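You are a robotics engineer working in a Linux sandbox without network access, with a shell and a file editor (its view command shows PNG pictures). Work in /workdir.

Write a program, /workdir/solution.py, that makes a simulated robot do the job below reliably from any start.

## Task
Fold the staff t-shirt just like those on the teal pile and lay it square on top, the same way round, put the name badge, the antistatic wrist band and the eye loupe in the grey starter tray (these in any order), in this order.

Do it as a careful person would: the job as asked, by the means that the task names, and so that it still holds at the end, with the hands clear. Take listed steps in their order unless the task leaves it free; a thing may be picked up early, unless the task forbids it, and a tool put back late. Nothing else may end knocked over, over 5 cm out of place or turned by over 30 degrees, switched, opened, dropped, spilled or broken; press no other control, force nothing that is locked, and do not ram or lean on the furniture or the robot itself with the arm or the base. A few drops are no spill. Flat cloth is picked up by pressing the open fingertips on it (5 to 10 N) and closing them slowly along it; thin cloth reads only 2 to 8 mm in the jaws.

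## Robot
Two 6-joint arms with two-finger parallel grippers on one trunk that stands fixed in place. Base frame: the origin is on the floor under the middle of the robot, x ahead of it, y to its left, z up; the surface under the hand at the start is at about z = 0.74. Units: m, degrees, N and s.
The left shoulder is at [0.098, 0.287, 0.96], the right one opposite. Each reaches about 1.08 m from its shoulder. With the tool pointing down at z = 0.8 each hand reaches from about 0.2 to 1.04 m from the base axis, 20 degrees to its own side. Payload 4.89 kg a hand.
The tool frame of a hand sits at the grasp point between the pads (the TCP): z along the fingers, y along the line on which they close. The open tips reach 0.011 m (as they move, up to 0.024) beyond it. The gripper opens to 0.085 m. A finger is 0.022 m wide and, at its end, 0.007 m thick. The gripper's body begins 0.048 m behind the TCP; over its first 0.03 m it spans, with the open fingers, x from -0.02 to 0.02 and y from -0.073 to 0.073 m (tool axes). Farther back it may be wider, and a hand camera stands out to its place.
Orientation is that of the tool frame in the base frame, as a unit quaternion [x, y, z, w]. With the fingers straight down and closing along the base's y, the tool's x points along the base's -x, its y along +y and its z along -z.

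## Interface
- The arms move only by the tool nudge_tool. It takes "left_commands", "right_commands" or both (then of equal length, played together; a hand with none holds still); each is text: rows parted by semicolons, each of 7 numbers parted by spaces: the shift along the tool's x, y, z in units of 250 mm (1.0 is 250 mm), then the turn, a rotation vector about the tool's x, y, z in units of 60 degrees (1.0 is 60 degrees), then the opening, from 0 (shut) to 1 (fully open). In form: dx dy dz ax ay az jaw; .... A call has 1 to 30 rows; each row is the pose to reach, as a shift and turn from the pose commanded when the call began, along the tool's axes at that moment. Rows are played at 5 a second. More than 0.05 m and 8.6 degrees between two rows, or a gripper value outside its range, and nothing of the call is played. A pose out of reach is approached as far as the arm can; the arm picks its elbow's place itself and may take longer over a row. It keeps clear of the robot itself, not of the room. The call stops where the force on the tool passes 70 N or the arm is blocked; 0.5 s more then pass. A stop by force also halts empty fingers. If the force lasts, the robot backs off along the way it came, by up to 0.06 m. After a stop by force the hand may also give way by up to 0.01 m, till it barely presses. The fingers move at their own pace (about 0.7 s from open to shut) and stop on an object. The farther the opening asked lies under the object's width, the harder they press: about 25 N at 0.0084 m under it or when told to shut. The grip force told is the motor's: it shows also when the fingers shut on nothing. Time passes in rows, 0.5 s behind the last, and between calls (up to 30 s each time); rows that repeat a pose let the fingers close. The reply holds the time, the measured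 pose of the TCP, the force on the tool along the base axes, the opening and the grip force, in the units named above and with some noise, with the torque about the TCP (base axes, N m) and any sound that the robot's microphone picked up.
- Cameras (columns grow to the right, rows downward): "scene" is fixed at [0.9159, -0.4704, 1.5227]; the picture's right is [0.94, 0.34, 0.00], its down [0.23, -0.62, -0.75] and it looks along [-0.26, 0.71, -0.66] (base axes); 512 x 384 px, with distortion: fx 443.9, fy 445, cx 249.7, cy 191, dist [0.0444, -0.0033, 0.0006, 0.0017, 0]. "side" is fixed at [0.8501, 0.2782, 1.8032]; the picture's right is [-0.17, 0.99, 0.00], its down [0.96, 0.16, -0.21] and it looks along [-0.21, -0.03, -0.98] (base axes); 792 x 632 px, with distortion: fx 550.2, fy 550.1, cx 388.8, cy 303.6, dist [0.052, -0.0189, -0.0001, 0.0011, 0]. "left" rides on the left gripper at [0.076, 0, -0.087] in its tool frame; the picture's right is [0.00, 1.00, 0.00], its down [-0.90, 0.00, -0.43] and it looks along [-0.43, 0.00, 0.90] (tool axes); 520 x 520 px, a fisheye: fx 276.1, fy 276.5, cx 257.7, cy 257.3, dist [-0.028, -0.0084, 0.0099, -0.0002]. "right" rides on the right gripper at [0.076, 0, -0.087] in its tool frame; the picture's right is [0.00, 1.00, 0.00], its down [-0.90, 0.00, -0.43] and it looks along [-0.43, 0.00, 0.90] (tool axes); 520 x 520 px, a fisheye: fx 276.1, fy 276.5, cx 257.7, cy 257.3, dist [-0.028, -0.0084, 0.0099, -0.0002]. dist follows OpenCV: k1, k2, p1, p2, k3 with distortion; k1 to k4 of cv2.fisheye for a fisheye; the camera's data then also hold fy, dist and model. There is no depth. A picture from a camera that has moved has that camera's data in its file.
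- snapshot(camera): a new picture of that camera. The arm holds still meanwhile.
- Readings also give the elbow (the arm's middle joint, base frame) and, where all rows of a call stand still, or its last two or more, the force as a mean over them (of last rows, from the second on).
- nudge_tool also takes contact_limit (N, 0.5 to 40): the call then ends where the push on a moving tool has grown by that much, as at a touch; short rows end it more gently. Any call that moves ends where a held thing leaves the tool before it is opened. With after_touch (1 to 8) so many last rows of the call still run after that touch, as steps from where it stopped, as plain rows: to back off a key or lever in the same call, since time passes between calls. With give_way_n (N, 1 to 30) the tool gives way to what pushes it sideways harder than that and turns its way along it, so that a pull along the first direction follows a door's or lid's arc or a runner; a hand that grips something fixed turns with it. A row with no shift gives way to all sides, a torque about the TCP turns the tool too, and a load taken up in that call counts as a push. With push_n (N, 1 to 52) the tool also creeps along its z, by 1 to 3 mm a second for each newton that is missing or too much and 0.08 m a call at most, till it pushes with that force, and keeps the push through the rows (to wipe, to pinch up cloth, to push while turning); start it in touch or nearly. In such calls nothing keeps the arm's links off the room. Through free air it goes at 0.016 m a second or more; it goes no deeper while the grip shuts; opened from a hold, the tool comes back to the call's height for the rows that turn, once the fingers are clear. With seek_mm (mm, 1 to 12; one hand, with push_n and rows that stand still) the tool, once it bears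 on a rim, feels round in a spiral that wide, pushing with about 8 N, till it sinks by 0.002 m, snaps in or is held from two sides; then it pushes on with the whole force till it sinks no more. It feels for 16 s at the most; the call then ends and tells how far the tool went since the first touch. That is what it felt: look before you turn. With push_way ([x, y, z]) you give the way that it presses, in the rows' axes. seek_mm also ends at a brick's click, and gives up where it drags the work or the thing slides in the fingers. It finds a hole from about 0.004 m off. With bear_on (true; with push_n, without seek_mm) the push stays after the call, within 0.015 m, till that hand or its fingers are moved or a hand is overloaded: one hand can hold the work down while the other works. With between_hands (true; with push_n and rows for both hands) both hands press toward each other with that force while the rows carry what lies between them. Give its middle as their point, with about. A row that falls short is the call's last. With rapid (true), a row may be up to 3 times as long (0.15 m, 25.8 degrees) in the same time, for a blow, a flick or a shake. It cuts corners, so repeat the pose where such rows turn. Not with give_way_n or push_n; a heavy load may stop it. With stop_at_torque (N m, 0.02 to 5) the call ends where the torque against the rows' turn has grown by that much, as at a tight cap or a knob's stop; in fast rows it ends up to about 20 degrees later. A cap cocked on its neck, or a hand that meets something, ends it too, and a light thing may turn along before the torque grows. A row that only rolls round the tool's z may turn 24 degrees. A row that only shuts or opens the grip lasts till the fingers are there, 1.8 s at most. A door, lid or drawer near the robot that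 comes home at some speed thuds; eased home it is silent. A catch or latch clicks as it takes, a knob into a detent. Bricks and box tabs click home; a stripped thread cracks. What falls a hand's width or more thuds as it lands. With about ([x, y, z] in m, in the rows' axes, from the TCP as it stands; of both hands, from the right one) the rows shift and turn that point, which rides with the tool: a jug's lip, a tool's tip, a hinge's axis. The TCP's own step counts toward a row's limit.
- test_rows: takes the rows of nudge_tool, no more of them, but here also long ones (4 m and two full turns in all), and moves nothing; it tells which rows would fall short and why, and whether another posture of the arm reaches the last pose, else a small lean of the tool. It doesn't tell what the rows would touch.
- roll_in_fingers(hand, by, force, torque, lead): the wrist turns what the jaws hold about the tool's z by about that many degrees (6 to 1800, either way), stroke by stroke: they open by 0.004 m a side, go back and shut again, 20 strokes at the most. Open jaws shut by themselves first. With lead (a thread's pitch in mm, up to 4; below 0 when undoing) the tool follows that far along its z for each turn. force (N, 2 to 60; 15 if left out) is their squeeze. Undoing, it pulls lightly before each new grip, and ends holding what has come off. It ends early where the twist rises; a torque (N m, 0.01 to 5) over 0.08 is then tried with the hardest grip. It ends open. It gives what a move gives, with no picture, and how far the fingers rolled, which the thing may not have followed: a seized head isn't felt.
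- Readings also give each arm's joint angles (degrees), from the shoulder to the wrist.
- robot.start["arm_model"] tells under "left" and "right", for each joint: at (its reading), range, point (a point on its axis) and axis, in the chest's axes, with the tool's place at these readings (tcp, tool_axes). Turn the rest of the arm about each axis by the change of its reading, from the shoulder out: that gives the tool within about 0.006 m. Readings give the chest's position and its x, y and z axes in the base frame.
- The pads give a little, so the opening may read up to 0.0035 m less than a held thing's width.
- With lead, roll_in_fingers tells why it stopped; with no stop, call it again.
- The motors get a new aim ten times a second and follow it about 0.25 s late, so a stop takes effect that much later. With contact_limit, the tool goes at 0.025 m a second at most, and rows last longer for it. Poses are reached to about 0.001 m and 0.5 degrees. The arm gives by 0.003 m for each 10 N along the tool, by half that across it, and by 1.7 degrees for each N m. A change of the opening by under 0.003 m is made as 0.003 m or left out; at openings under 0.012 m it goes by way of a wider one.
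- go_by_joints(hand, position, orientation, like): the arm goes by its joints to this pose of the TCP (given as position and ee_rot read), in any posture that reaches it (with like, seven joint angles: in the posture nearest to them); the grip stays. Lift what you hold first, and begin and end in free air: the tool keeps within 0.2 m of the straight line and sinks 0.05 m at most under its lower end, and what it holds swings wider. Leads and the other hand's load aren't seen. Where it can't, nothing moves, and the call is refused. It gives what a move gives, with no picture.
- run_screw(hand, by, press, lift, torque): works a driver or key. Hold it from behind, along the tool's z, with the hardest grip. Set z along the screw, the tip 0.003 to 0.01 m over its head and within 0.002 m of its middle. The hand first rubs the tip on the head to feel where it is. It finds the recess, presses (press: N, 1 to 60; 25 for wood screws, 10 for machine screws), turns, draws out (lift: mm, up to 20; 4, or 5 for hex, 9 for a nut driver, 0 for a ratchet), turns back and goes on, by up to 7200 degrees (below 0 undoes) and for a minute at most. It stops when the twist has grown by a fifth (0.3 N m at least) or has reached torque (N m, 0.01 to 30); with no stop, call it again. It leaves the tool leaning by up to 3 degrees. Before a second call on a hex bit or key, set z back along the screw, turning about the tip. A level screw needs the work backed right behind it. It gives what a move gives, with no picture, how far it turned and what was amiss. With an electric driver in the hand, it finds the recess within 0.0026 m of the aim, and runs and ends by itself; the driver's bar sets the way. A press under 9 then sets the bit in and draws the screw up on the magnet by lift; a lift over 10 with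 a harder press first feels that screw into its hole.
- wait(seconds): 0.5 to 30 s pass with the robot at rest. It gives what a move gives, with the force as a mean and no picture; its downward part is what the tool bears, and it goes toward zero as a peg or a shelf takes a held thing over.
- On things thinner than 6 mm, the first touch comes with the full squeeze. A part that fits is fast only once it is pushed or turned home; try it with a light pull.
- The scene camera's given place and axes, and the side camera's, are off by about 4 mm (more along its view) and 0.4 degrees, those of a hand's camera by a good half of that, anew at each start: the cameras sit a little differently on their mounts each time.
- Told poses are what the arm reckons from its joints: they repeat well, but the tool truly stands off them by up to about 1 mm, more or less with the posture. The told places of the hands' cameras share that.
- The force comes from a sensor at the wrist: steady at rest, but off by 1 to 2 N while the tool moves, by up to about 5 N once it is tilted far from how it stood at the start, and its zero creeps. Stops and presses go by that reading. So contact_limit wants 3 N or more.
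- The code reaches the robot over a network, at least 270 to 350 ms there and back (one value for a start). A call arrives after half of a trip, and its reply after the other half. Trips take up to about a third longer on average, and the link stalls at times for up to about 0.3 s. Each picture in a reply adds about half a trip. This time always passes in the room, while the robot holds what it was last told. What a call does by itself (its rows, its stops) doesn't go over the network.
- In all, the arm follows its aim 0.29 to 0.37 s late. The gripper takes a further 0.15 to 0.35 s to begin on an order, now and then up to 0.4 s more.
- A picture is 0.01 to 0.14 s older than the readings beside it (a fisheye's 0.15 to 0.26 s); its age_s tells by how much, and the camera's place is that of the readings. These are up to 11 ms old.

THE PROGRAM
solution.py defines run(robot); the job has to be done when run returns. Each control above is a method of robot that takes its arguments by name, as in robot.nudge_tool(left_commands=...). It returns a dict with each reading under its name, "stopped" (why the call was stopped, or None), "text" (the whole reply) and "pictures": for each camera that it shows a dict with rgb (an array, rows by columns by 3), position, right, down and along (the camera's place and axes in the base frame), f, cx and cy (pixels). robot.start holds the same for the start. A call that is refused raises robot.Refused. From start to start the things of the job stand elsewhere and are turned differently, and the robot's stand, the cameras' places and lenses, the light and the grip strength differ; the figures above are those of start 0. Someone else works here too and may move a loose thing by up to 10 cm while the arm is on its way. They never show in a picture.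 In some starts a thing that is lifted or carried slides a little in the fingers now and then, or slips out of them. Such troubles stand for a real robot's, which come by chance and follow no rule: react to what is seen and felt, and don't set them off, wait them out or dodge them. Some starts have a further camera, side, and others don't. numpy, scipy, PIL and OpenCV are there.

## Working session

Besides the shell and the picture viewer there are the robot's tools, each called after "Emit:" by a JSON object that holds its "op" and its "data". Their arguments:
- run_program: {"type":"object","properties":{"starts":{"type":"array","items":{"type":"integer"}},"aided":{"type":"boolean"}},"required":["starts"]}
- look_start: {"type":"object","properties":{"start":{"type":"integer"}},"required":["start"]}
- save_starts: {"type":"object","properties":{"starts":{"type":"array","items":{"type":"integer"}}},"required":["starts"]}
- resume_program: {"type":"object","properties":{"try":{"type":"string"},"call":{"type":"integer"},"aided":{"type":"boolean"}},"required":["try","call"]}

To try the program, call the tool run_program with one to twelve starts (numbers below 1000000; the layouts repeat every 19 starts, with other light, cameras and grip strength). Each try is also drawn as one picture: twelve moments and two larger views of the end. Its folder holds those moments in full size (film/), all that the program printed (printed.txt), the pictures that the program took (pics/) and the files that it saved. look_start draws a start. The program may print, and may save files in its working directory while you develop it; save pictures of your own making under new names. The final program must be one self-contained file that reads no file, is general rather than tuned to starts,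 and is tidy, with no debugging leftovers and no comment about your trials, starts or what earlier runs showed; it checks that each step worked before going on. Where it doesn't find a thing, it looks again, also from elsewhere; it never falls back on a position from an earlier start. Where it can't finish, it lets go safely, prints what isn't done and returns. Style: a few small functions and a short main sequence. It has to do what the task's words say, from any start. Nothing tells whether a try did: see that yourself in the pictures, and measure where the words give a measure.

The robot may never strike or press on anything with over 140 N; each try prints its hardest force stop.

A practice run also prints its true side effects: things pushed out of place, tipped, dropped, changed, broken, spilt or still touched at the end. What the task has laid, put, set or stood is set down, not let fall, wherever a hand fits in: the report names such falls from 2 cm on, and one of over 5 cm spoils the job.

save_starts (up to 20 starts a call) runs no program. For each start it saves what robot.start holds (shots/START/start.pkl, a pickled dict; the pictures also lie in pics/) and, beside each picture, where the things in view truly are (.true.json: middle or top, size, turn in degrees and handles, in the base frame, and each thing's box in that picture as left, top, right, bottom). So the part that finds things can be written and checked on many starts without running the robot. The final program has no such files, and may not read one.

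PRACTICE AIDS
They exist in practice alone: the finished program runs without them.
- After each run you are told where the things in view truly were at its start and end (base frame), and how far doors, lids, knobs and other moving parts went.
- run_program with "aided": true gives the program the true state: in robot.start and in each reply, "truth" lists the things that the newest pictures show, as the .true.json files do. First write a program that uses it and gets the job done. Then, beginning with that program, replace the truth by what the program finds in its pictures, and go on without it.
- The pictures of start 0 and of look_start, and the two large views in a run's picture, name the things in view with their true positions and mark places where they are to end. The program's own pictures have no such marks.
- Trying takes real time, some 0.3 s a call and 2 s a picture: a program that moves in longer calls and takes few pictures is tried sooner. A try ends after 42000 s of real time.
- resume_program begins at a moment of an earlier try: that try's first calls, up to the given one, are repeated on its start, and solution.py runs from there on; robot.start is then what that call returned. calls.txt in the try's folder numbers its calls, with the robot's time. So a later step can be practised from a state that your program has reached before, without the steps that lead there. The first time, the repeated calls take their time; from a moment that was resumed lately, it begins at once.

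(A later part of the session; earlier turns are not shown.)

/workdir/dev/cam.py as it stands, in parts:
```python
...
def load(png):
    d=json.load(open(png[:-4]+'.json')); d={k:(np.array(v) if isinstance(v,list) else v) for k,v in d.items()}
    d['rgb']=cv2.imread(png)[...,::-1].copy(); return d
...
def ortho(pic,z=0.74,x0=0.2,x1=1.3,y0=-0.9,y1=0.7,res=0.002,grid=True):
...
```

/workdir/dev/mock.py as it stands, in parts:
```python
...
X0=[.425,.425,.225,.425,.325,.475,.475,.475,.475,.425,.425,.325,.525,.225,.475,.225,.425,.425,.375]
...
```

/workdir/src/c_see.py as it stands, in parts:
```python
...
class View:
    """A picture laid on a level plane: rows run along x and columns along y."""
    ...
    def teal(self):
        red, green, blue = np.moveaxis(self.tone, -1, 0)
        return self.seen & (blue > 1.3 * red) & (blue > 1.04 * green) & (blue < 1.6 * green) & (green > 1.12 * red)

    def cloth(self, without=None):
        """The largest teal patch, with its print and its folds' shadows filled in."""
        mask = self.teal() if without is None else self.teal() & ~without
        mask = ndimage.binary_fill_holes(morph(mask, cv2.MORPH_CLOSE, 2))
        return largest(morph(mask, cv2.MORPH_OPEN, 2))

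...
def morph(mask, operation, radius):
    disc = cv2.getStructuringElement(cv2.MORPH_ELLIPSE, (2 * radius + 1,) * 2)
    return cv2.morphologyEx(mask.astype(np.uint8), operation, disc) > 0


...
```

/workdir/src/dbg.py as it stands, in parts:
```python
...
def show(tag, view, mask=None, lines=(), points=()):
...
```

```bash
cd /workdir; cat src/c_see.py dev/build.py dev/mock.py dev/kin.py dev/cam.py
```

```text
# ---------------------------------------------------------------- seeing

def project(picture, points):
    """Pixels of base-frame points in a hand camera's fisheye picture."""
    d = points - picture['position']
    x, y, z = d @ picture['right'], d @ picture['down'], d @ picture['along']
    r = np.hypot(x, y) + 1e-9
    t = np.arctan2(r, z)
    scale = t * np.polyval([*picture['dist'][::-1], 1], t * t) / r
    return picture['cx'] + picture['f'] * x * scale, picture['cy'] + picture['fy'] * y * scale


class View:
    """A picture laid on a level plane: rows run along x and columns along y."""

    def __init__(self, picture, height=0.004, low=(0.1, -1.0), high=(1.35, 0.62), cell=CELL):
        self.picture, self.low, self.cell = picture, np.array(low), cell
        self.xy = np.stack(np.meshgrid(*[np.arange(a, b, cell) for a, b in zip(low, high)], indexing='ij'), -1)
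        u, v = project(picture, np.dstack([self.xy, np.full(self.xy.shape[:2], TABLE + height)]))
        rgb = cv2.GaussianBlur(picture['rgb'].astype(np.float32), (0, 0), 0.6)
        self.rgb = cv2.remap(rgb, u.astype(np.float32), v.astype(np.float32), cv2.INTER_LINEAR) + 2
        du, dv = (u - picture['cx']) / picture['f'], (v - picture['cy']) / picture['fy']
        self.seen = (np.hypot(du, dv) < 1.02) & (u > 2) & (u < rgb.shape[1] - 3) & (v > 2) \
            & ((dv < 0.1) | (dv < 0.45) & (np.abs(du) < 0.3))
        self.tone = self.rgb / bench_colour(picture)

    def index(self, xy):
        return np.moveaxis((np.asarray(xy) - self.low) / self.cell, -1, 0)

    def sample(self, image, xy):
        return ndimage.map_coordinates(image.astype(np.float32), self.index(xy), order=1, mode='nearest')

    def teal(self):
        red, green, blue = np.moveaxis(self.tone, -1, 0)
        return self.seen & (blue > 1.3 * red) & (blue > 1.04 * green) & (blue < 1.6 * green) & (green > 1.12 * red)

    def cloth(self, without=None):
        """The largest teal patch, with its print and its folds' shadows filled in."""
        mask = self.teal() if without is None else self.teal() & ~without
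        mask = ndimage.binary_fill_holes(morph(mask, cv2.MORPH_CLOSE, 2))
        return largest(morph(mask, cv2.MORPH_OPEN, 2))

    def lettering(self, cloth):
        """Points of the white and of the yellow line of the print."""
        red, _, blue = np.moveaxis(self.tone, -1, 0)
        inside = morph(cloth, cv2.MORPH_ERODE, 5)
        bright = inside & (red > 1.9 * np.median(red[cloth]))
        return self.xy[bright & (blue > 0.95 * red)], self.xy[bright & (blue < 0.75 * red)]


def bench_colour(picture):
    """The colour of the bright, unclipped, cream parts of a picture: its white balance and exposure."""
    rgb = cv2.blur(picture['rgb'], (5, 5))[::4, ::4].reshape(-1, 3).astype(float) + 2
    red, green, blue = rgb.T
    cream = (rgb.max(1) < 252) & (red > 0.85 * green) & (red < 1.22 * green) & (blue < 0.97 * green) & (green > 60)
    if cream.sum() < 50:
        return np.array([200.0, 190.0, 160.0])
    return np.median(rgb[cream & (green >= np.median(green[cream]))], axis=0)


def morph(mask, operation, radius):
    disc = cv2.getStructuringElement(cv2.MORPH_ELLIPSE, (2 * radius + 1,) * 2)
    return cv2.morphologyEx(mask.astype(np.uint8), operation, disc) > 0


def largest(mask):
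    labels, count = ndimage.label(mask)
    return labels == 1 + np.argmax(np.bincount(labels.ravel())[1:]) if count else mask


def depth_inside(view, mask):
    """Signed distance to a mask's outline, positive inside."""
    return (ndimage.distance_transform_edt(mask) - ndimage.distance_transform_edt(~mask) - (mask - 0.5)) * view.cell


class Frame:
    """Where a shirt lies: the point between its collar's tips, and the heading from there to its hem."""

    def __init__(self, origin, down):
        self.origin, self.down = np.array(origin, float), down
        self.axes = np.array([ray(down - 90), ray(down)])

    def world(self, uv):
        return self.origin + np.asarray(uv) @ self.axes

    def local(self, xy):
        return (np.asarray(xy) - self.origin) @ self.axes.T


def mirrored(uv):
    return -uv[0], uv[1]


def match_outline(view, cloth, blind, corners, guess, shift, turn):
    """Fit a stretch of the shirt's outline to the cloth's; returns its Frame and the mean miss."""
    points, depths = [], []
    for a, b in zip(np.array(corners[:-1]), np.array(corners[1:])):
        inward = unit([a[1] - b[1], b[0] - a[0]])
        for t in np.linspace(0, 1, int(np.linalg.norm(b - a) / 0.012) + 3)[1:-1]:
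            points += [a + (b - a) * t + inward * depth for depth in (-0.008, 0.008)]
            depths += [-0.008, 0.008]
    middle = np.mean(points, axis=0)
    points, depth = np.array(points) - middle, np.where(blind, np.nan, depth_inside(view, cloth))
    centre, down, step = guess.world(middle), guess.down, 0.012
    while step > 0.0005:
        grid = np.arange(-shift, shift + 1e-6, step)
        centres = centre + np.stack(np.meshgrid(grid, grid), -1).reshape(-1, 1, 2)
        trials = []
        for angle in down + np.arange(-turn, turn + 1e-6, step * 250):
            rows, columns = np.rint(view.index(centres + Frame((0, 0), angle).world(points))).astype(int)
            found = depth[rows.clip(0, depth.shape[0] - 1), columns.clip(0, depth.shape[1] - 1)]
            miss = np.nan_to_num(np.minimum(np.abs(found - depths), 0.02), nan=0.008).mean(1)
            trials.append((miss.min(), angle, *centres[miss.argmin(), 0]))
        miss, down, *centre = min(trials)
        shift, turn, step = step, step * 250, step / 3
    return Frame(centre - Frame((0, 0), down).world(middle), down), miss


import sys,re
def build(parts,final=False,out='/workdir/solution.py'):
    s=''.join(open('/workdir/src/'+p+'.py').read() for p in parts)
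    if final:
        s=re.sub(r'# DBG-BEGIN.*?# DBG-END\n\n\n','',s,flags=re.S)
        s=''.join(l for l in s.splitlines(True) if not l.rstrip().endswith('# DBG'))
    open(out,'w').write(s.rstrip()+'\n')
if __name__=='__main__':
    a=sys.argv[1:]; final='--final' in a; a=[x for x in a if x!='--final']; build(['a_head','dbg']+a,final)
"""Kinematic stand-in for the robot: checks reach and room clearance of a program's motions."""
import numpy as np, pickle, json, glob, sys
from scipy.spatial.transform import Rotation as Rot
from kin import fk, ik
X0=[.425,.425,.225,.425,.325,.475,.475,.475,.475,.425,.425,.325,.525,.225,.475,.225,.425,.425,.375]
def segdist(a,b,c,d):
    t=np.linspace(0,1,8)[:,None]; return np.linalg.norm((a+(b-a)*t)[:,None]-(c+(d-c)*t)[None],axis=-1).min()
class Mock:
    class Refused(Exception): pass
    def __init__(s,k,quiet=False):
        s.start=pickle.load(open(f'/workdir/shots/{k}/start.pkl','rb')); s.x0=X0[k%19]; s.wall=0.57+(0.05 if k in(17,18) else 0)
        T={}
        for f in glob.glob(f'/workdir/shots/{k}/pics/*.true.json'):
            for t in json.load(open(f))['things']: T[t['name']]=t
        s.start['truth']=list(T.values())
        s.q={h:np.array(s.start[h+'_joint angles']) for h in('left','right')}; s.jaw={'left':1,'right':1}; s.t=0; s.n=0; s.quiet=quiet
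    def reply(s):
        r=dict(s.start); r['pictures']={}; r['time_s']=s.t; r['text']=''
        for h in s.q:
            P,R,pts,_=fk(h,s.q[h]); r[h+'_position']=P.round(4).tolist(); r[h+'_ee_rot']=Rot.from_matrix(R).as_quat().tolist(); r[h+'_joint angles']=s.q[h].tolist(); r[h+'_grip_width']=max(0.004,0.085*s.jaw[h]); r[h+'_elbow']=pts[3].tolist()
        return r
    def chain(s,h):
        P,R,pts,_=fk(h,s.q[h]); return np.array([pts[3],pts[4],pts[5],pts[6],P-R[:,2]*0.06]),P+R@[0.076,0,-0.087],P
    def nudge_tool(s,left_commands=None,right_commands=None,**kw):
        s.n+=1
        rows={h:np.array([[float(v) for v in r.split()] for r in c.split(';')]) for h,c in(('left',left_commands),('right',right_commands)) if c}
        base={h:fk(h,s.q[h])[:2] for h in rows}; n=len(next(iter(rows.values()))); assert n<=30 and all(len(v)==n for v in rows.values())
        k=3 if kw.get('rapid') else 1
        for h,v in rows.items():
            w=np.vstack([np.zeros(7),v]); assert np.linalg.norm(np.diff(w[:,:3],axis=0),axis=1).max()*0.25<=0.05*k+1e-6,'row too long'
            r=Rot.from_rotvec(w[:,3:6]*60,degrees=True); assert np.degrees((r[:-1].inv()*r[1:]).magnitude()).max()<=8.6*k,'turn too long'
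        bad={}
        def note(key,v,lim):
            if v<lim: bad[key]=min(bad.get(key,9),round(float(v),3))
        for i in range(n):
            for h,v in rows.items():
                P,R=base[h]; p=P+R@(v[i,:3]*0.25); r=Rot.from_matrix(R)*Rot.from_rotvec(v[i,3:6]*60,degrees=True)
                q,e,_=ik(h,p,r,s.q[h],it=25); note(h+' jump',-np.abs(q-s.q[h]).max(),-25*k); s.q[h]=q; s.jaw[h]=v[i,6]; note(h+' reach',-e,-0.003)
                c,cam,P=s.chain(h)
                note(h+' wall',s.wall-c[:,1].max()-0.06,0.01)
                note(h+' table',min([c[j,2]-0.74-0.05 for j in range(4) if c[j,0]>s.x0-0.05]+[cam[2]-0.76 if cam[0]>s.x0-0.02 else 1]),0.005)
                note(h+' shelf',min(np.hypot(max(s.x0+0.5-x,0),max(1.46-z,z-1.54,0))-0.06 for x,y,z in np.vstack([c,P])),0.02)
                note(h+' trunk',min(np.hypot(max(x-0.16,0),max(z-0.96,0.85-z,0))-0.05 for x,y,z in np.vstack([c[1:],P])),0.01)
                note(h+' wrist sing',abs(np.sin(np.radians(q[5]))),0.17)
            a,b=s.chain('left')[0],s.chain('right')[0]
            note('arms',min(segdist(a[u],a[u+1],b[w],b[w+1]) for u in range(4) for w in range(4))-0.12,0.02)
        s.t+=n*0.2+0.9
        if bad and not s.quiet: print('  !! call',s.n,bad,{h:fk(h,s.q[h])[0].round(2).tolist() for h in rows})
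        s.bad=bad
        return s.reply()
    def wait(s,seconds): s.t+=seconds; return s.reply()
    def snapshot(s,camera): s.n+=1; s.t+=0.4; return {'pictures':{camera:s.start['pictures'].get(camera)},'stopped':None}
if __name__=='__main__':
    import os; sys.path.insert(0,'/workdir'); import solution; os.makedirs('/tmp/mock',exist_ok=True); os.chdir('/tmp/mock')
    solution.QUIET=True
    for k in sys.argv[1:]:
        m=Mock(int(k)); print('== start',k,'x0',m.x0); solution.run(m); print('time',round(m.t),'calls',m.n)
import numpy as np, pickle
from scipy.spatial.transform import Rotation as Rot
AM=pickle.load(open('/workdir/shots/0/start.pkl','rb'))['arm_model']
C=np.array([0,0,0.96])
def fk(h,q):
    m=AM[h]; R=np.eye(3); t=np.zeros(3); pts=[];axs=[]
    for i in range(7):
        p=np.array(m['point'][i]); a=np.array(m['axis'][i])
        pts.append(R@p+t+C); axs.append(R@a)
        if i==2: continue
        Q=Rot.from_rotvec(a/np.linalg.norm(a)*np.radians(q[i]-m['at'][i])).as_matrix()
        t=R@(p-Q@p)+t; R=R@Q
    return R@np.array(m['tcp'])+t+C, R@np.array(m['tool_axes']).T, np.array(pts), np.array(axs)
def ik(h,p,r,q0=None,it=60):
    q=np.array(AM[h]['at'] if q0 is None else q0,float); Rt=r.as_matrix(); lim=np.array(AM[h]['range'])
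    for _ in range(it):
        P,R,pts,axs=fk(h,q)
        e=np.r_[p-P,0.3*Rot.from_matrix(Rt@R.T).as_rotvec()]
        if np.linalg.norm(e)<2e-4: break
        J=np.vstack([np.cross(axs,P-pts).T,0.3*axs.T])
        dq=J.T@np.linalg.solve(J@J.T+1e-4*np.eye(6),e); dq*=min(1,0.25/np.abs(dq).max())
        q=np.clip(q+np.degrees(dq),lim[:,0],lim[:,1])
    return q,np.linalg.norm(e),pts
import numpy as np, cv2, json, pickle
def load(png):
    d=json.load(open(png[:-4]+'.json')); d={k:(np.array(v) if isinstance(v,list) else v) for k,v in d.items()}
    d['rgb']=cv2.imread(png)[...,::-1].copy(); return d
def project(pic,P):
    d=np.asarray(P,float)-pic['position']
    x,y,z=d@pic['right'],d@pic['down'],d@pic['along']; k=pic['dist']
    if pic['model']=='fisheye':
        r=np.hypot(x,y)+1e-12; t=np.arctan2(r,z); t2=t*t
        s=t*(1+t2*(k[0]+t2*(k[1]+t2*(k[2]+t2*k[3]))))/r; u,v=x*s,y*s
    else:
        z=np.maximum(z,1e-3); a,b=x/z,y/z; r2=np.minimum(a*a+b*b,2); s=1+r2*(k[0]+r2*(k[1]+r2*k[4]))
        u=a*s+2*k[2]*a*b+k[3]*(r2+2*a*a); v=b*s+k[2]*(r2+2*b*b)+2*k[3]*a*b
    return np.stack([pic['cx']+pic['f']*u,pic['cy']+pic['fy']*v],-1)
def rays(pic,uv):
    uv=np.asarray(uv,float); sh=uv.shape[:-1]
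    K=np.array([[pic['f'],0,pic['cx']],[0,pic['fy'],pic['cy']],[0,0,1]])
    if pic['model']=='fisheye':
        a=(uv[...,0]-pic['cx'])/pic['f']; b=(uv[...,1]-pic['cy'])/pic['fy']; td=np.hypot(a,b)+1e-12; t=td.copy(); k=pic['dist']
        for _ in range(8): t2=t*t; t=td/(1+t2*(k[0]+t2*(k[1]+t2*(k[2]+t2*k[3]))))
        d=np.stack([np.sin(t)*a/td,np.sin(t)*b/td,np.cos(t)],-1)
    else:
        n=cv2.undistortPoints(uv.reshape(-1,1,2),K,np.array(pic['dist'],float)).reshape(sh+(2,)); d=np.concatenate([n,np.ones(sh+(1,))],-1)
    d=d@np.array([pic['right'],pic['down'],pic['along']]); return d/np.linalg.norm(d,axis=-1,keepdims=True)
def hit(pic,uv,z):
    d=rays(pic,uv); return pic['position']+d*((z-pic['position'][2])/d[...,2])[...,None]
def ortho(pic,z=0.74,x0=0.2,x1=1.3,y0=-0.9,y1=0.7,res=0.002,grid=True):
    # as the robot sees it: up = +x, left = +y
    X,Y=np.meshgrid(np.arange(x1,x0,-res),np.arange(y1,y0,-res),indexing='ij')
    uv=project(pic,np.stack([X,Y,np.full_like(X,z)],-1)).astype(np.float32)
    im=cv2.remap(pic['rgb'],uv[...,0],uv[...,1],cv2.INTER_CUBIC)[...,::-1].copy()
    if grid:
        for x in np.arange(np.ceil(x0*10),x1*10)/10:
            r=int(round((x1-x)/res)); cv2.putText(im,'%.1f'%x,(0,r),0,0.4,(0,0,255),1)
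            for y in np.arange(np.ceil(y0*10),y1*10)/10: cv2.drawMarker(im,(int(round((y1-y)/res)),r),(0,0,255),0,5,1)
        for y in np.arange(np.ceil(y0*10),y1*10)/10: cv2.putText(im,'%.1f'%y,(int((y1-y)/res)-10,12),0,0.4,(0,0,255),1)
    return im
def tri(pics,uvs):
    A=np.zeros((3,3));b=np.zeros(3)
    for p,uv in zip(pics,uvs):
        d=rays(p,np.array(uv,float)); M=np.eye(3)-np.outer(d,d); A+=M; b+=M@p['position']
    return np.linalg.solve(A,b)
```

```bash
cd /workdir; ls runs/005_start0 runs/005_start0/pics; cat runs/005_start0/calls.txt | cut -c1-200; cat dev/base1.py | head -150; cat dev/t1.py
```

```text
runs/005_start0:
calls.txt
film
film.png
pics
printed.txt
solution.py

runs/005_start0/pics:
000_left.json
000_left.png
000_right.json
000_right.png
000_scene.json
000_scene.png
000_side.json
000_side.png
006_scene.json
006_scene.png
008_left.json
008_left.png
015_scene.json
015_scene.png
016_left.json
016_left.png
017_right.json
017_right.png
021_left.json
021_left.png
027_scene.json
027_scene.png
028_left.json
028_left.png
029_right.json
029_right.png
035_right.json
035_right.png
036_scene.json
036_scene.png
1 2.8 s nudge_tool
2 11.5 s nudge_tool
3 16.8 s nudge_tool
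4 17.1 s snapshot
5 21.8 s nudge_tool
6 22.1 s snapshot
7 26.0 s nudge_tool
8 30.4 s nudge_tool
9 35.6 s nudge_tool
10 36.0 s snapshot
11 36.5 s snapshot
12 37.0 s snapshot
13 41.4 s nudge_tool
14 46.1 s nudge_tool
15 46.5 s snapshot
16 49.8 s nudge_tool
17 53.2 s nudge_tool
18 58.0 s nudge_tool
19 58.4 s snapshot
20 58.9 s snapshot
21 59.4 s snapshot
22 62.6 s nudge_tool
23 66.9 s nudge_tool
24 72.1 s nudge_tool
25 72.5 s snapshot
26 73.1 s snapshot
import numpy as np, cv2, pickle, time
from scipy.spatial.transform import Rotation as Rot, Slerp
QUIET = False
DOWN = Rot.from_quat([0, 1, 0, 0])
BASE = {'left': np.array([0.06, 0.42]), 'right': np.array([0.06, -0.42])}
def down(yaw=0.0, pitch=0.0, roll=0.0):
    return Rot.from_euler('z', yaw, degrees=True) * Rot.from_euler('y', pitch, degrees=True) * Rot.from_euler('x', roll, degrees=True) * DOWN
def lean(h, p, tilt, yaw=0.0):
    """fingers down, closing line turned by yaw, then tipped outward along the arm"""
    d = np.array(p[:2]) - BASE[h]; d /= np.linalg.norm(d)
    return Rot.from_rotvec(np.array([d[1], -d[0], 0]) * tilt, degrees=True) * down(yaw)
def log(*a):
    if not QUIET: print(*a, flush=True)
class Rig:
    def __init__(s, robot):
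        s.r = robot; s.last = robot.start; s.T = time.time()
        s.jaw = {h: (0.0 if robot.start[h+'_grasp_force']>3 else min(1, robot.start[h+'_grip_width']/0.085)) for h in ('left', 'right')}
    def pos(s, h): return np.array(s.last[h + '_position'])
    def rot(s, h): return Rot.from_quat(s.last[h + '_ee_rot'])
    def force(s, h): return np.array(s.last[h + '_ft_force'])
    def play(s, paths, **kw):
        n = len(next(iter(paths.values())))
        for a in range(0, n, 30):
            args = {}
            for h, path in paths.items():
                p0, r0 = s.pos(h), s.rot(h)
                rows = []
                for p, r, j in path[a:a + 30]:
                    rows.append(' '.join('%.5f' % v for v in [*(r0.inv().apply(p - p0) / 0.25), *((r0.inv() * r).as_rotvec(degrees=True) / 60), j]))
                    s.jaw[h] = j
                args[h + '_commands'] = '; '.join(rows)
            s.last = s.r.nudge_tool(**args, **kw)
            if s.last['stopped']:
                log('STOP', s.last['stopped'][:150]); break
        return s.last
    def go(s, *legs, step=0.047, turn=8.0, hold=0, **opts):
        """legs: dicts hand -> (position, rotation, jaw); optional 'step', 'rows'"""
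        hands = [h for h in ('left', 'right') if any(h in leg for leg in legs)]
        cur = {h: (s.pos(h), s.rot(h), s.jaw[h]) for h in hands}; paths = {h: [] for h in hands}
        for leg in legs:
            new = {}; n = leg.get('rows', 1)
            for h in hands:
                g = list(leg.get(h, ())) + [None] * 3
                new[h] = tuple(c if v is None else v for c, v in zip(cur[h], g))
                n = max(n, int(np.ceil(np.linalg.norm(new[h][0] - cur[h][0]) / leg.get('step', step))), int(np.ceil(np.degrees((cur[h][1].inv() * new[h][1]).magnitude()) / turn)))
            for h in hands:
                sl = Slerp([0, 1], Rot.concatenate([cur[h][1], new[h][1]]))
                paths[h] += [(cur[h][0] + (new[h][0] - cur[h][0]) * t, sl(t), new[h][2]) for t in np.arange(1, n + 1) / n]
                cur[h] = (np.array(new[h][0], float), *new[h][1:])
        for h in hands: paths[h] += [cur[h]] * hold
        return s.play(paths, **opts)
    def snap(s, cam):
        return s.r.snapshot(camera=cam)['pictures'][cam]
    def tell(s, tag=''):
        L = s.last
        log(tag, 't=%.1f real=%.0f' % (L['time_s'], time.time() - s.T), *['%s p=%s f=%s w=%.4f' % (h[0], L[h + '_position'], L[h + '_ft_force'], L[h + '_grip_width']) for h in ('left', 'right')])
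        t = s.truth()
        if t: log('    own', t['own_corners'], 'neck', t['neck'], 'open', t['lies_open'], 'top', t['top_z'])
    def truth(s):
        for t in s.last.get('truth') or []:
            if 'own_corners' in t: return t
    def pinch(s, h, xy, r, opening=0.5, z=0.74, push=7):
        s.go({h: ([xy[0], xy[1], z + 0.12], r, opening)}, {h: ([xy[0], xy[1], z + 0.03],)})
        p = s.pos(h)
        s.play({h: [(p, s.rot(h), j) for j in [opening] * 3 + list(np.linspace(opening, 0, 4))[1:] + [0]]}, push_n=push); s.tell('pinched')
import sys,os,glob; sys.path.insert(0,'/workdir'); from solution import *; import cam, kin; from montage import montage
os.chdir('/tmp/t'); os.system('rm -f *.png')
# check fits() against the numeric model
rng=np.random.default_rng(0)
for h in SIDE:
  for k in range(6):
    p=np.array([rng.uniform(.4,.9),rng.uniform(-.4,.2),rng.uniform(.77,1.3)]); yaw=rng.uniform(-100,100); r=reaching(h,p,yaw)
    q,e,pts=kin.ik(h,p,r); print(h,p.round(2),round(yaw),np.degrees(np.arccos(-r.apply([0,0,1])[2])).round(),fits(h,p,r),q.round(),round(e,3))
for s,f in((0,'021'),(2,'020'),(4,'020')):
    v=View(cam.load(f'/workdir/runs/005_start{s}/pics/{f}_left.png')); pile=v.xy[...,1]<-0.47; c=v.cloth(pile)
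    x0={0:.425,2:.225,4:.325}[s]; t=time.time()
    part=[mirrored(SHOULDER),mirrored(COLLAR),mirrored(NECK),(0,0.02),NECK,COLLAR,SHOULDER,CUFF_TOP,CUFF_LOW,ARMPIT,(0.235,0.35)]
    fr,m=match_outline(v,c,pile|~v.seen,part,Frame((x0+0.37,-0.35),142),0.12,24); print(fr.origin,fr.down,m,time.time()-t,[len(a) for a in v.lettering(c)])
    show('d',v,c,[fr.world(part)])
for s in(0,2,4):
    v=View(cam.load(sorted(glob.glob(f'/workdir/runs/005_start{s}/pics/*_right.png'))[-1])); show('e',v,v.cloth(v.xy[...,1]<-0.47))
cv2.imwrite('/tmp/m.jpg',montage(sorted(glob.glob('v*.png')),3,666))
```

View /workdir/start0/pics/000_scene.png

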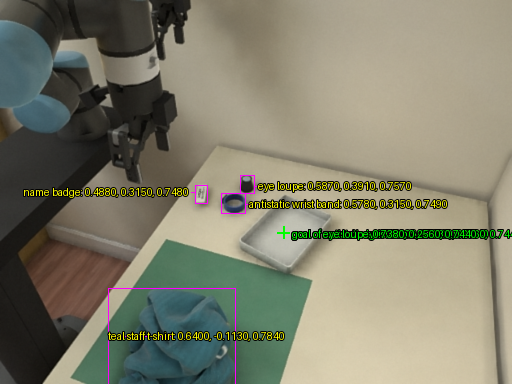

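View /workdir/runs/005_start0/film.png

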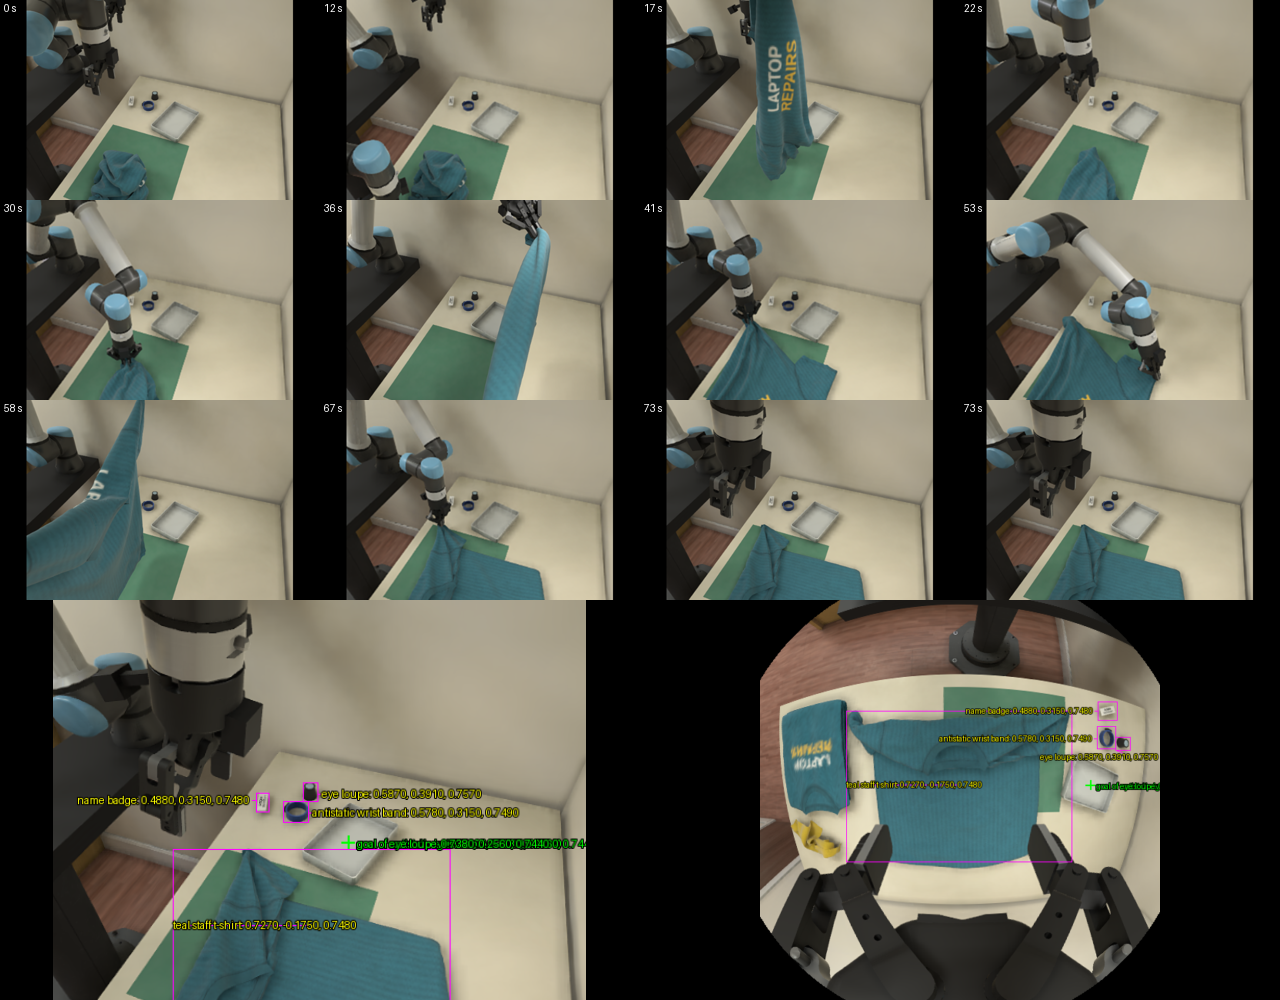

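```bash
cd /workdir; sed -n '/^def run/,$p' runs/005_start0/solution.py; cat runs/005_start0/printed.txt | cut -c1-260; cd dev; python3 - <<'E'
import cam,cv2,numpy as np
ims=[cam.ortho(cam.load(f'/workdir/runs/005_start{s}/pics/{f}_left.png'),0.745,x0=0.15,x1=1.25,y0=-0.85,y1=0.45) for s,f in((0,'021'),(2,'020'),(4,'020'))]
cv2.imwrite('/tmp/m.jpg',np.hstack(ims))
E
```

```text
def run(robot):
    g = Rig(robot)
    x0 = {0.64:0.425,0.467:0.225,0.754:0.525,0.553:0.325}[g.truth()['centre'][0]]
    own = lambda i: np.array(g.truth()['own_corners'][i])
    def both(l, r, tl, tr, yl=0, yr=0): return dict(left=(l, lean('left', l, tl, yl)), right=(r, lean('right', r, tr, yr)))
    g.pinch('right', own(2), down(45))
    xs = min(x0 + 0.25, 0.66)
    a = [xs, -0.02, 1.53]; b = [xs, -0.42, 1.1]
    g.go(dict(right=([xs-0.05, -0.15, 1.1], down(30))), dict(right=(a, lean('right', a, 75, 30)), left=([0.45,0.3,1.1],)), hold=3); g.tell('hung'); g.snap('scene')
    g.go(dict(right=(b, lean('right', b, 20, 10)), left=([xs-0.05,0.05,1.05],down(-10)))); g.tell('trailed'); g.snap('left')
    g.pinch('left', own(0)+[0,-0.01,0] if not QUIET else [xs,-0.03], down(-60))
    xs = min(x0 + 0.45, 0.85); xs0=xs
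    g.go(dict(left=(g.pos('left')+[0,0,0.25],)), both([xs, 0.17, 1.25], [xs, -0.5, 1.25], 45, 45, -40, 20), hold=3); g.tell('diagonal'); g.snap('scene'); g.snap('left'); g.snap('right')
    g.go(both([xs, 0.15, 1.15], [xs, -0.5, 1.15], 45, 45, -40, 20), both([xs-0.38, 0.13, 0.8], [xs-0.38, -0.5, 0.85], 0, 0, -40, 20)); g.tell('laid')
    g.go(dict(left=(None,None,0.5),rows=3),dict(left=([xs-0.38,0.1,1.0],None,1)),dict(left=([xs-0.2,-0.1,1.15],down(-20)))); g.snap('left'); g.tell('looked')
    p=own(3) if not QUIET else [xs-0.05,-0.1]; far=np.hypot(*(p[:2]-BASE["left"])); g.pinch("left", p, lean("left",p,np.clip((far-0.84)*300,0,40),np.degrees(np.arctan2(p[1]-0.42,p[0]-0.06))))
    l = [xs-0.2, 0.13, 1.38]; r = [xs-0.2, -0.47, 1.38]
    g.go(dict(left=(g.pos('left')+[0,0,0.2],), right=(g.pos('right')+[0,0,0.15],)), both(l, r, 60, 60, -20, 10), hold=3); g.tell('sleeves'); g.snap('scene'); g.snap('left'); g.snap('right')
    xf = min(x0 + 0.6, 0.97)
    g.go(both([xf, 0.13, 1.3], [xf, -0.47, 1.3], 80, 80, -20, 10), hold=2); g.tell('forward')
    g.go(both([xf-0.02, 0.13, 1.2], [xf-0.02, -0.47, 1.2], 70, 70, -20, 10), both([x0+0.1, 0.13, 0.8], [x0+0.1, -0.47, 0.8], 0, 0, -20, 10)); g.tell('flat')
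    g.go(dict(left=(None,None,0.5),right=(None,None,0.5),rows=3), dict(left=([x0+0.1,0.15,1.0],None,1),right=([x0+0.1,-0.47,1.0],None,1)), dict(left=([0.45,0.3,1.1],down(0)),right=([min(x0+0.3,0.68),-0.17,1.22],down(0,10)))); g.snap('right'); g.snap('scene'); g.tell('end')
pinched t=11.5 real=106 l p=[0.4111, 0.3812, 1.1149] f=[-0.5, -0.7, 0.1] w=0.0851 r p=[0.5511, -0.2348, 0.7666] f=[0.4, -1.3, 6.9] w=0.0056
    own [[0.545, -0.114, 0.744], [0.652, -0.095, 0.742], [0.548, -0.241, 0.753], [0.575, -0.048, 0.741]] neck [0.748, -0.153, 0.744] open 0.11 top 0.884
hung t=16.8 real=157 l p=[0.4502, 0.2999, 1.1001] f=[-0.4, 0.5, 0.2] w=0.0851 r p=[0.6616, -0.0241, 1.5276] f=[-3.2, 3.1, 2.4] w=0.0029
    own [[0.622, 0.024, 0.767], [0.69, -0.072, 0.987], [0.671, -0.017, 1.518], [0.684, -0.1, 0.85]] neck [0.609, 0.025, 1.18] open 0.08 top 1.545
trailed t=21.8 real=205 l p=[0.6094, 0.0508, 1.05] f=[0.1, -0.4, 0.1] w=0.0851 r p=[0.6592, -0.4189, 1.1009] f=[-1.7, 1.1, 1.4] w=0.0029
    own [[0.621, -0.009, 0.741], [0.733, -0.23, 0.745], [0.659, -0.42, 1.085], [0.743, -0.117, 0.741]] neck [0.612, -0.399, 0.742] open 0.23 top 1.102
pinched t=30.4 real=308 l p=[0.623, -0.0193, 0.7705] f=[1.1, -0.1, 6.4] w=0.0091 r p=[0.659, -0.419, 1.101] f=[-1.7, 0.8, 2.0] w=0.0029
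    own [[0.607, -0.01, 0.741], [0.733, -0.23, 0.745], [0.658, -0.42, 1.085], [0.743, -0.117, 0.741]] neck [0.61, -0.397, 0.742] open 0.22 top 1.102
diagonal t=35.6 real=377 l p=[0.8528, 0.1673, 1.2453] f=[-0.1, -1.5, -0.1] w=0.0083 r p=[0.8498, -0.5014, 1.2499] f=[-2.7, 3.1, 4.7] w=0.0029
    own [[0.868, 0.148, 1.205], [0.89, -0.032, 0.944], [0.856, -0.505, 1.236], [0.922, 0.044, 0.84]] neck [0.889, -0.305, 0.926] open 0.14 top 1.258
laid t=41.4 real=444 l p=[0.4698, 0.1272, 0.8009] f=[0.0, 0.5, 0.1] w=0.0083 r p=[0.4703, -0.502, 0.849] f=[-0.5, -0.7, -0.2] w=0.0029
    own [[0.453, 0.117, 0.755], [0.761, -0.054, 0.742], [0.464, -0.504, 0.834], [0.884, 0.018, 0.741]] neck [0.785, -0.34, 0.742] open 0.57 top 0.846
looked t=46.1 real=487 l p=[0.649, -0.0997, 1.1499] f=[-0.2, 0.4, 0.0] w=0.0848 r p=[0.4701, -0.5019, 0.8492] f=[-0.9, 0.8, 0.5] w=0.0029
    own [[0.45, 0.125, 0.741], [0.762, -0.054, 0.742], [0.464, -0.504, 0.835], [0.884, 0.018, 0.741]] neck [0.785, -0.34, 0.742] open 0.58 top 0.846
pinched t=53.2 real=546 l p=[0.8861, 0.0153, 0.7679] f=[-0.9, -1.7, 7.3] w=0.0016 r p=[0.4699, -0.5018, 0.8495] f=[-0.5, 0.6, -0.2] w=0.0029
    own [[0.45, 0.125, 0.741], [0.762, -0.054, 0.742], [0.464, -0.504, 0.835], [0.877, 0.02, 0.742]] neck [0.785, -0.336, 0.742] open 0.58 top 0.846
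sleeves t=58.0 real=585 l p=[0.6503, 0.1285, 1.3759] f=[0.6, -1.3, -0.4] w=0.0016 r p=[0.6506, -0.4702, 1.3805] f=[-2.6, 2.4, 4.9] w=0.0029
    own [[0.643, 0.025, 0.79], [0.688, -0.432, 0.831], [0.66, -0.472, 1.368], [0.656, 0.124, 1.349]] neck [0.689, -0.194, 1.166] open 0.14 top 1.393
forward t=62.6 real=619 l p=[0.9699, 0.1302, 1.3002] f=[0.5, -1.4, 0.9] w=0.0016 r p=[0.9697, -0.4701, 1.2998] f=[-4.6, 3.9, 5.8] w=0.0029
    own [[0.929, 0.013, 0.742], [1.029, -0.433, 0.762], [0.984, -0.472, 1.292], [0.986, 0.126, 1.277]] neck [1.001, -0.193, 1.099] open 0.15 top 1.32
flat t=66.9 real=655 l p=[0.5263, 0.1308, 0.7989] f=[0.3, -0.1, -0.1] w=0.0016 r p=[0.5251, -0.4714, 0.8008] f=[-0.3, 1.0, -0.5] w=0.0029
    own [[0.888, 0.022, 0.742], [0.985, -0.405, 0.742], [0.519, -0.472, 0.786], [0.508, 0.138, 0.779]] neck [0.694, -0.179, 0.757] open 0.65 top 0.798
end t=72.1 real=673 l p=[0.4497, 0.3004, 1.0994] f=[0.1, 0.1, 0.6] w=0.0848 r p=[0.6809, -0.1709, 1.2198] f=[-0.5, -0.3, -0.8] w=0.0848
    own [[0.888, 0.021, 0.742], [0.985, -0.405, 0.742], [0.531, -0.496, 0.741], [0.523, 0.144, 0.755]] neck [0.694, -0.179, 0.757] open 0.66 top 0.777
```

View /tmp/m.jpg

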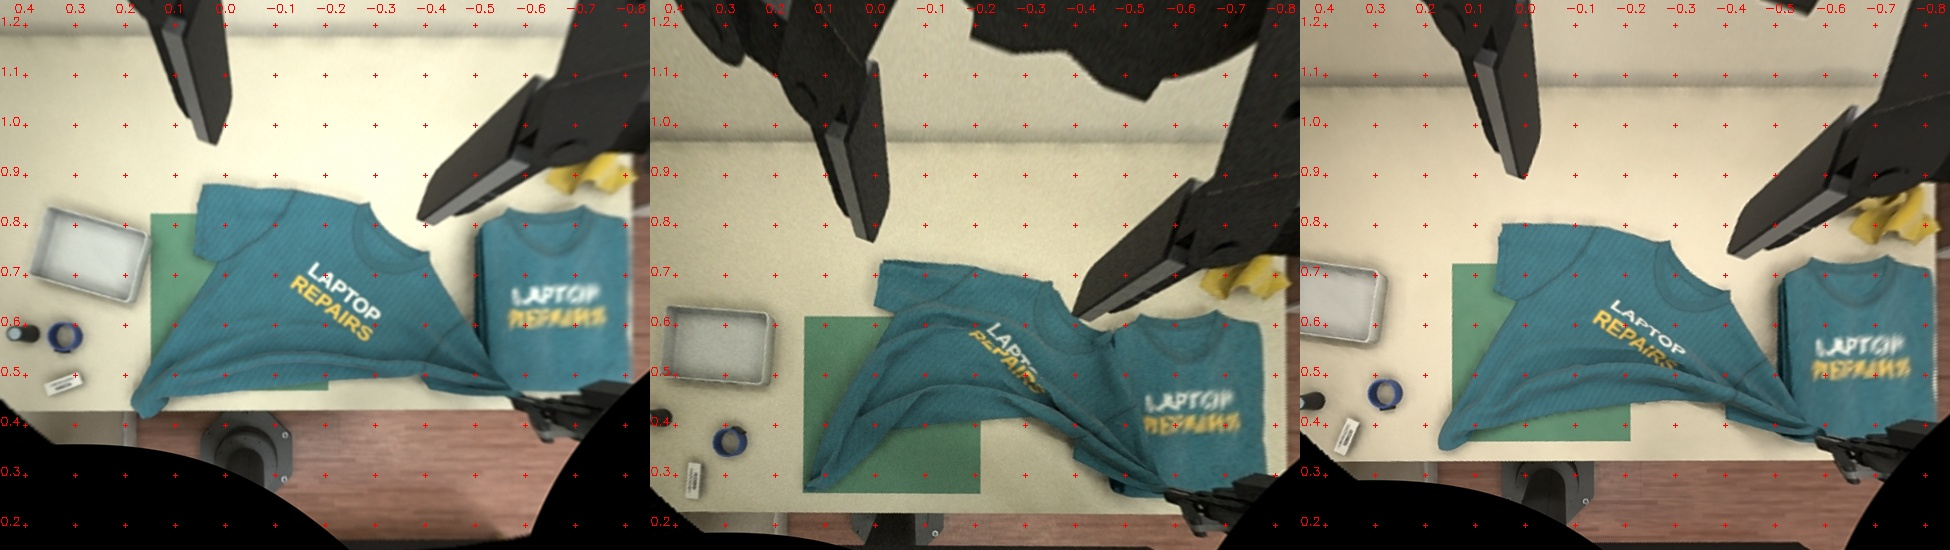

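```bash
cd /workdir; mkdir -p /tmp/t; cat > dev/t2.py <<'E'
import sys,os,glob,pickle,json; sys.path.insert(0,'/workdir'); from solution import *; import cam, kin; from montage import montage
from mock import X0
os.chdir('/tmp/t'); os.system('rm -f *.png')
def front_edge(view):
    red, green, blue = np.moveaxis(view.tone, -1, 0)
    top = view.seen & (green > 0.6) & (red < 1.15 * green) | view.teal()
    span = np.abs(view.xy[0, :, 1]) < 0.4
    share = (top[:, span].sum(1) - 0.5 * view.seen[:, span].sum(1))
    step = np.convolve(share, [1] * 12 + [-1] * 12, 'same')
    return view.xy[step.argmax(), 0, 0]
for k in range(19):
    s=pickle.load(open(f'/workdir/shots/{k}/start.pkl','rb'))
    T={}
    for f in glob.glob(f'/workdir/shots/{k}/pics/*.true.json'):
        for t in json.load(open(f))['things']: T[t['name']]=t
    v=View(s['pictures']['right'],0.0)
    c=v.cloth(v.xy[...,1]<-0.44)
    core=morph(c,cv2.MORPH_OPEN,30)
    d=ndimage.distance_transform_edt(~core)*c; p=v.xy[np.unravel_index(d.argmax(),d.shape)]
    own=T['teal staff t-shirt']['own_corners']
    print(k,s['left_position'],s['right_position'],X0[k],round(front_edge(v),3),p.round(3),own[2],round(d.max()*2))
    show('h',v,c,points=[p,own[2]])
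ims=[cv2.imread(f)[170:600,200:560] for f in sorted(glob.glob('v*.png'))]
ims+= [ims[0]*0]*2
cv2.imwrite('/tmp/m.jpg',cv2.resize(np.vstack([np.hstack(ims[i:i+7]) for i in (0,7,14)]),None,fx=0.75,fy=0.75))
E
cd dev; python3 t2.py
```

```text
0 [0.4112, 0.3811, 1.1148] [0.5604, 0.0209, 1.09] 0.425 0.428 [ 0.82 -0.14] [0.55, -0.235, 0.752] 59
1 [0.3835, 0.4085, 1.0325] [0.4737, 0.0207, 1.1023] 0.425 0.43 [ 0.83  -0.156] [0.571, -0.298, 0.752] 1117
2 [0.3799, 0.4121, 1.1098] [0.4692, 0.069, 1.057] 0.225 0.234 [ 0.394 -0.232] [0.384, -0.211, 0.752] 34
3 [0.3313, 0.4528, 1.023] [0.4709, 0.0551, 1.091] 0.425 0.428 [ 0.784 -0.118] [0.518, -0.245, 0.752] 118
4 [0.3536, 0.4347, 1.0472] [0.47, 0.0599, 1.0692] 0.325 0.328 [ 0.652 -0.316] [0.452, -0.27, 0.752] 50
5 [0.3794, 0.413, 1.0218] [0.5571, 0.0623, 1.0503] 0.475 0.48 [ 0.988 -0.108] [0.683, -0.232, 0.752] 1260
6 [0.3797, 0.4123, 1.0669] [0.4726, -0.0291, 1.1017] 0.475 0.476 [ 0.61  -0.226] [0.594, -0.204, 0.752] 49
7 [0.3962, 0.3962, 1.0567] [0.4743, 0.0156, 1.1027] 0.475 0.476 [ 0.972 -0.162] [0.641, -0.246, 0.752] 147
8 [0.3837, 0.4088, 1.02] [0.5604, 0.0148, 1.0439] 0.475 0.478 [ 0.924 -0.136] [0.596, -0.207, 0.752] 142
9 [0.4047, 0.3878, 1.1206] [0.4735, 0.0321, 1.1214] 0.425 0.43 [ 0.908 -0.15 ] [0.601, -0.235, 0.752] 144
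10 [0.3887, 0.4039, 1.0177] [0.4693, 0.0651, 1.0581] 0.425 0.426 [ 0.764 -0.09 ] [0.581, -0.262, 0.752] 1128
11 [0.3078, 0.4684, 1.0313] [0.5606, 0.0007, 1.0523] 0.325 0.328 [ 0.424 -0.212] [0.428, -0.2, 0.752] 35
12 [0.3849, 0.4076, 1.1235] [0.5599, 0.0205, 1.0307] 0.525 0.526 [ 0.696 -0.226] [0.676, -0.201, 0.752] 112
13 [0.3372, 0.4479, 1.092] [0.5575, 0.0598, 1.0619] 0.225 0.246 [ 0.332 -0.28 ] [0.332, -0.259, 0.752] 24
14 [0.3307, 0.453, 1.1038] [0.4674, 0.079, 1.05] 0.475 0.474 [ 0.894 -0.03 ] [0.662, -0.209, 0.752] 1255
15 [0.3525, 0.4364, 1.0425] [0.5591, 0.0302, 1.0749] 0.225 0.242 [ 0.37  -0.224] [0.367, -0.208, 0.752] 30
16 [0.3908, 0.4025, 1.0396] [0.4727, 0.0352, 1.103] 0.425 0.428 [ 0.628 -0.196] [0.61, -0.173, 0.752] 78
17 [0.3505, 0.4899, 1.0712] [0.4677, 0.0773, 1.0262] 0.425 0.426 [ 0.868 -0.092] [0.578, -0.227, 0.752] 1191
18 [0.4213, 0.4971, 1.045] [0.3814, 0.0722, 1.1046] 0.375 0.38 [ 0.786 -0.116] [0.467, -0.183, 0.752] 158
```

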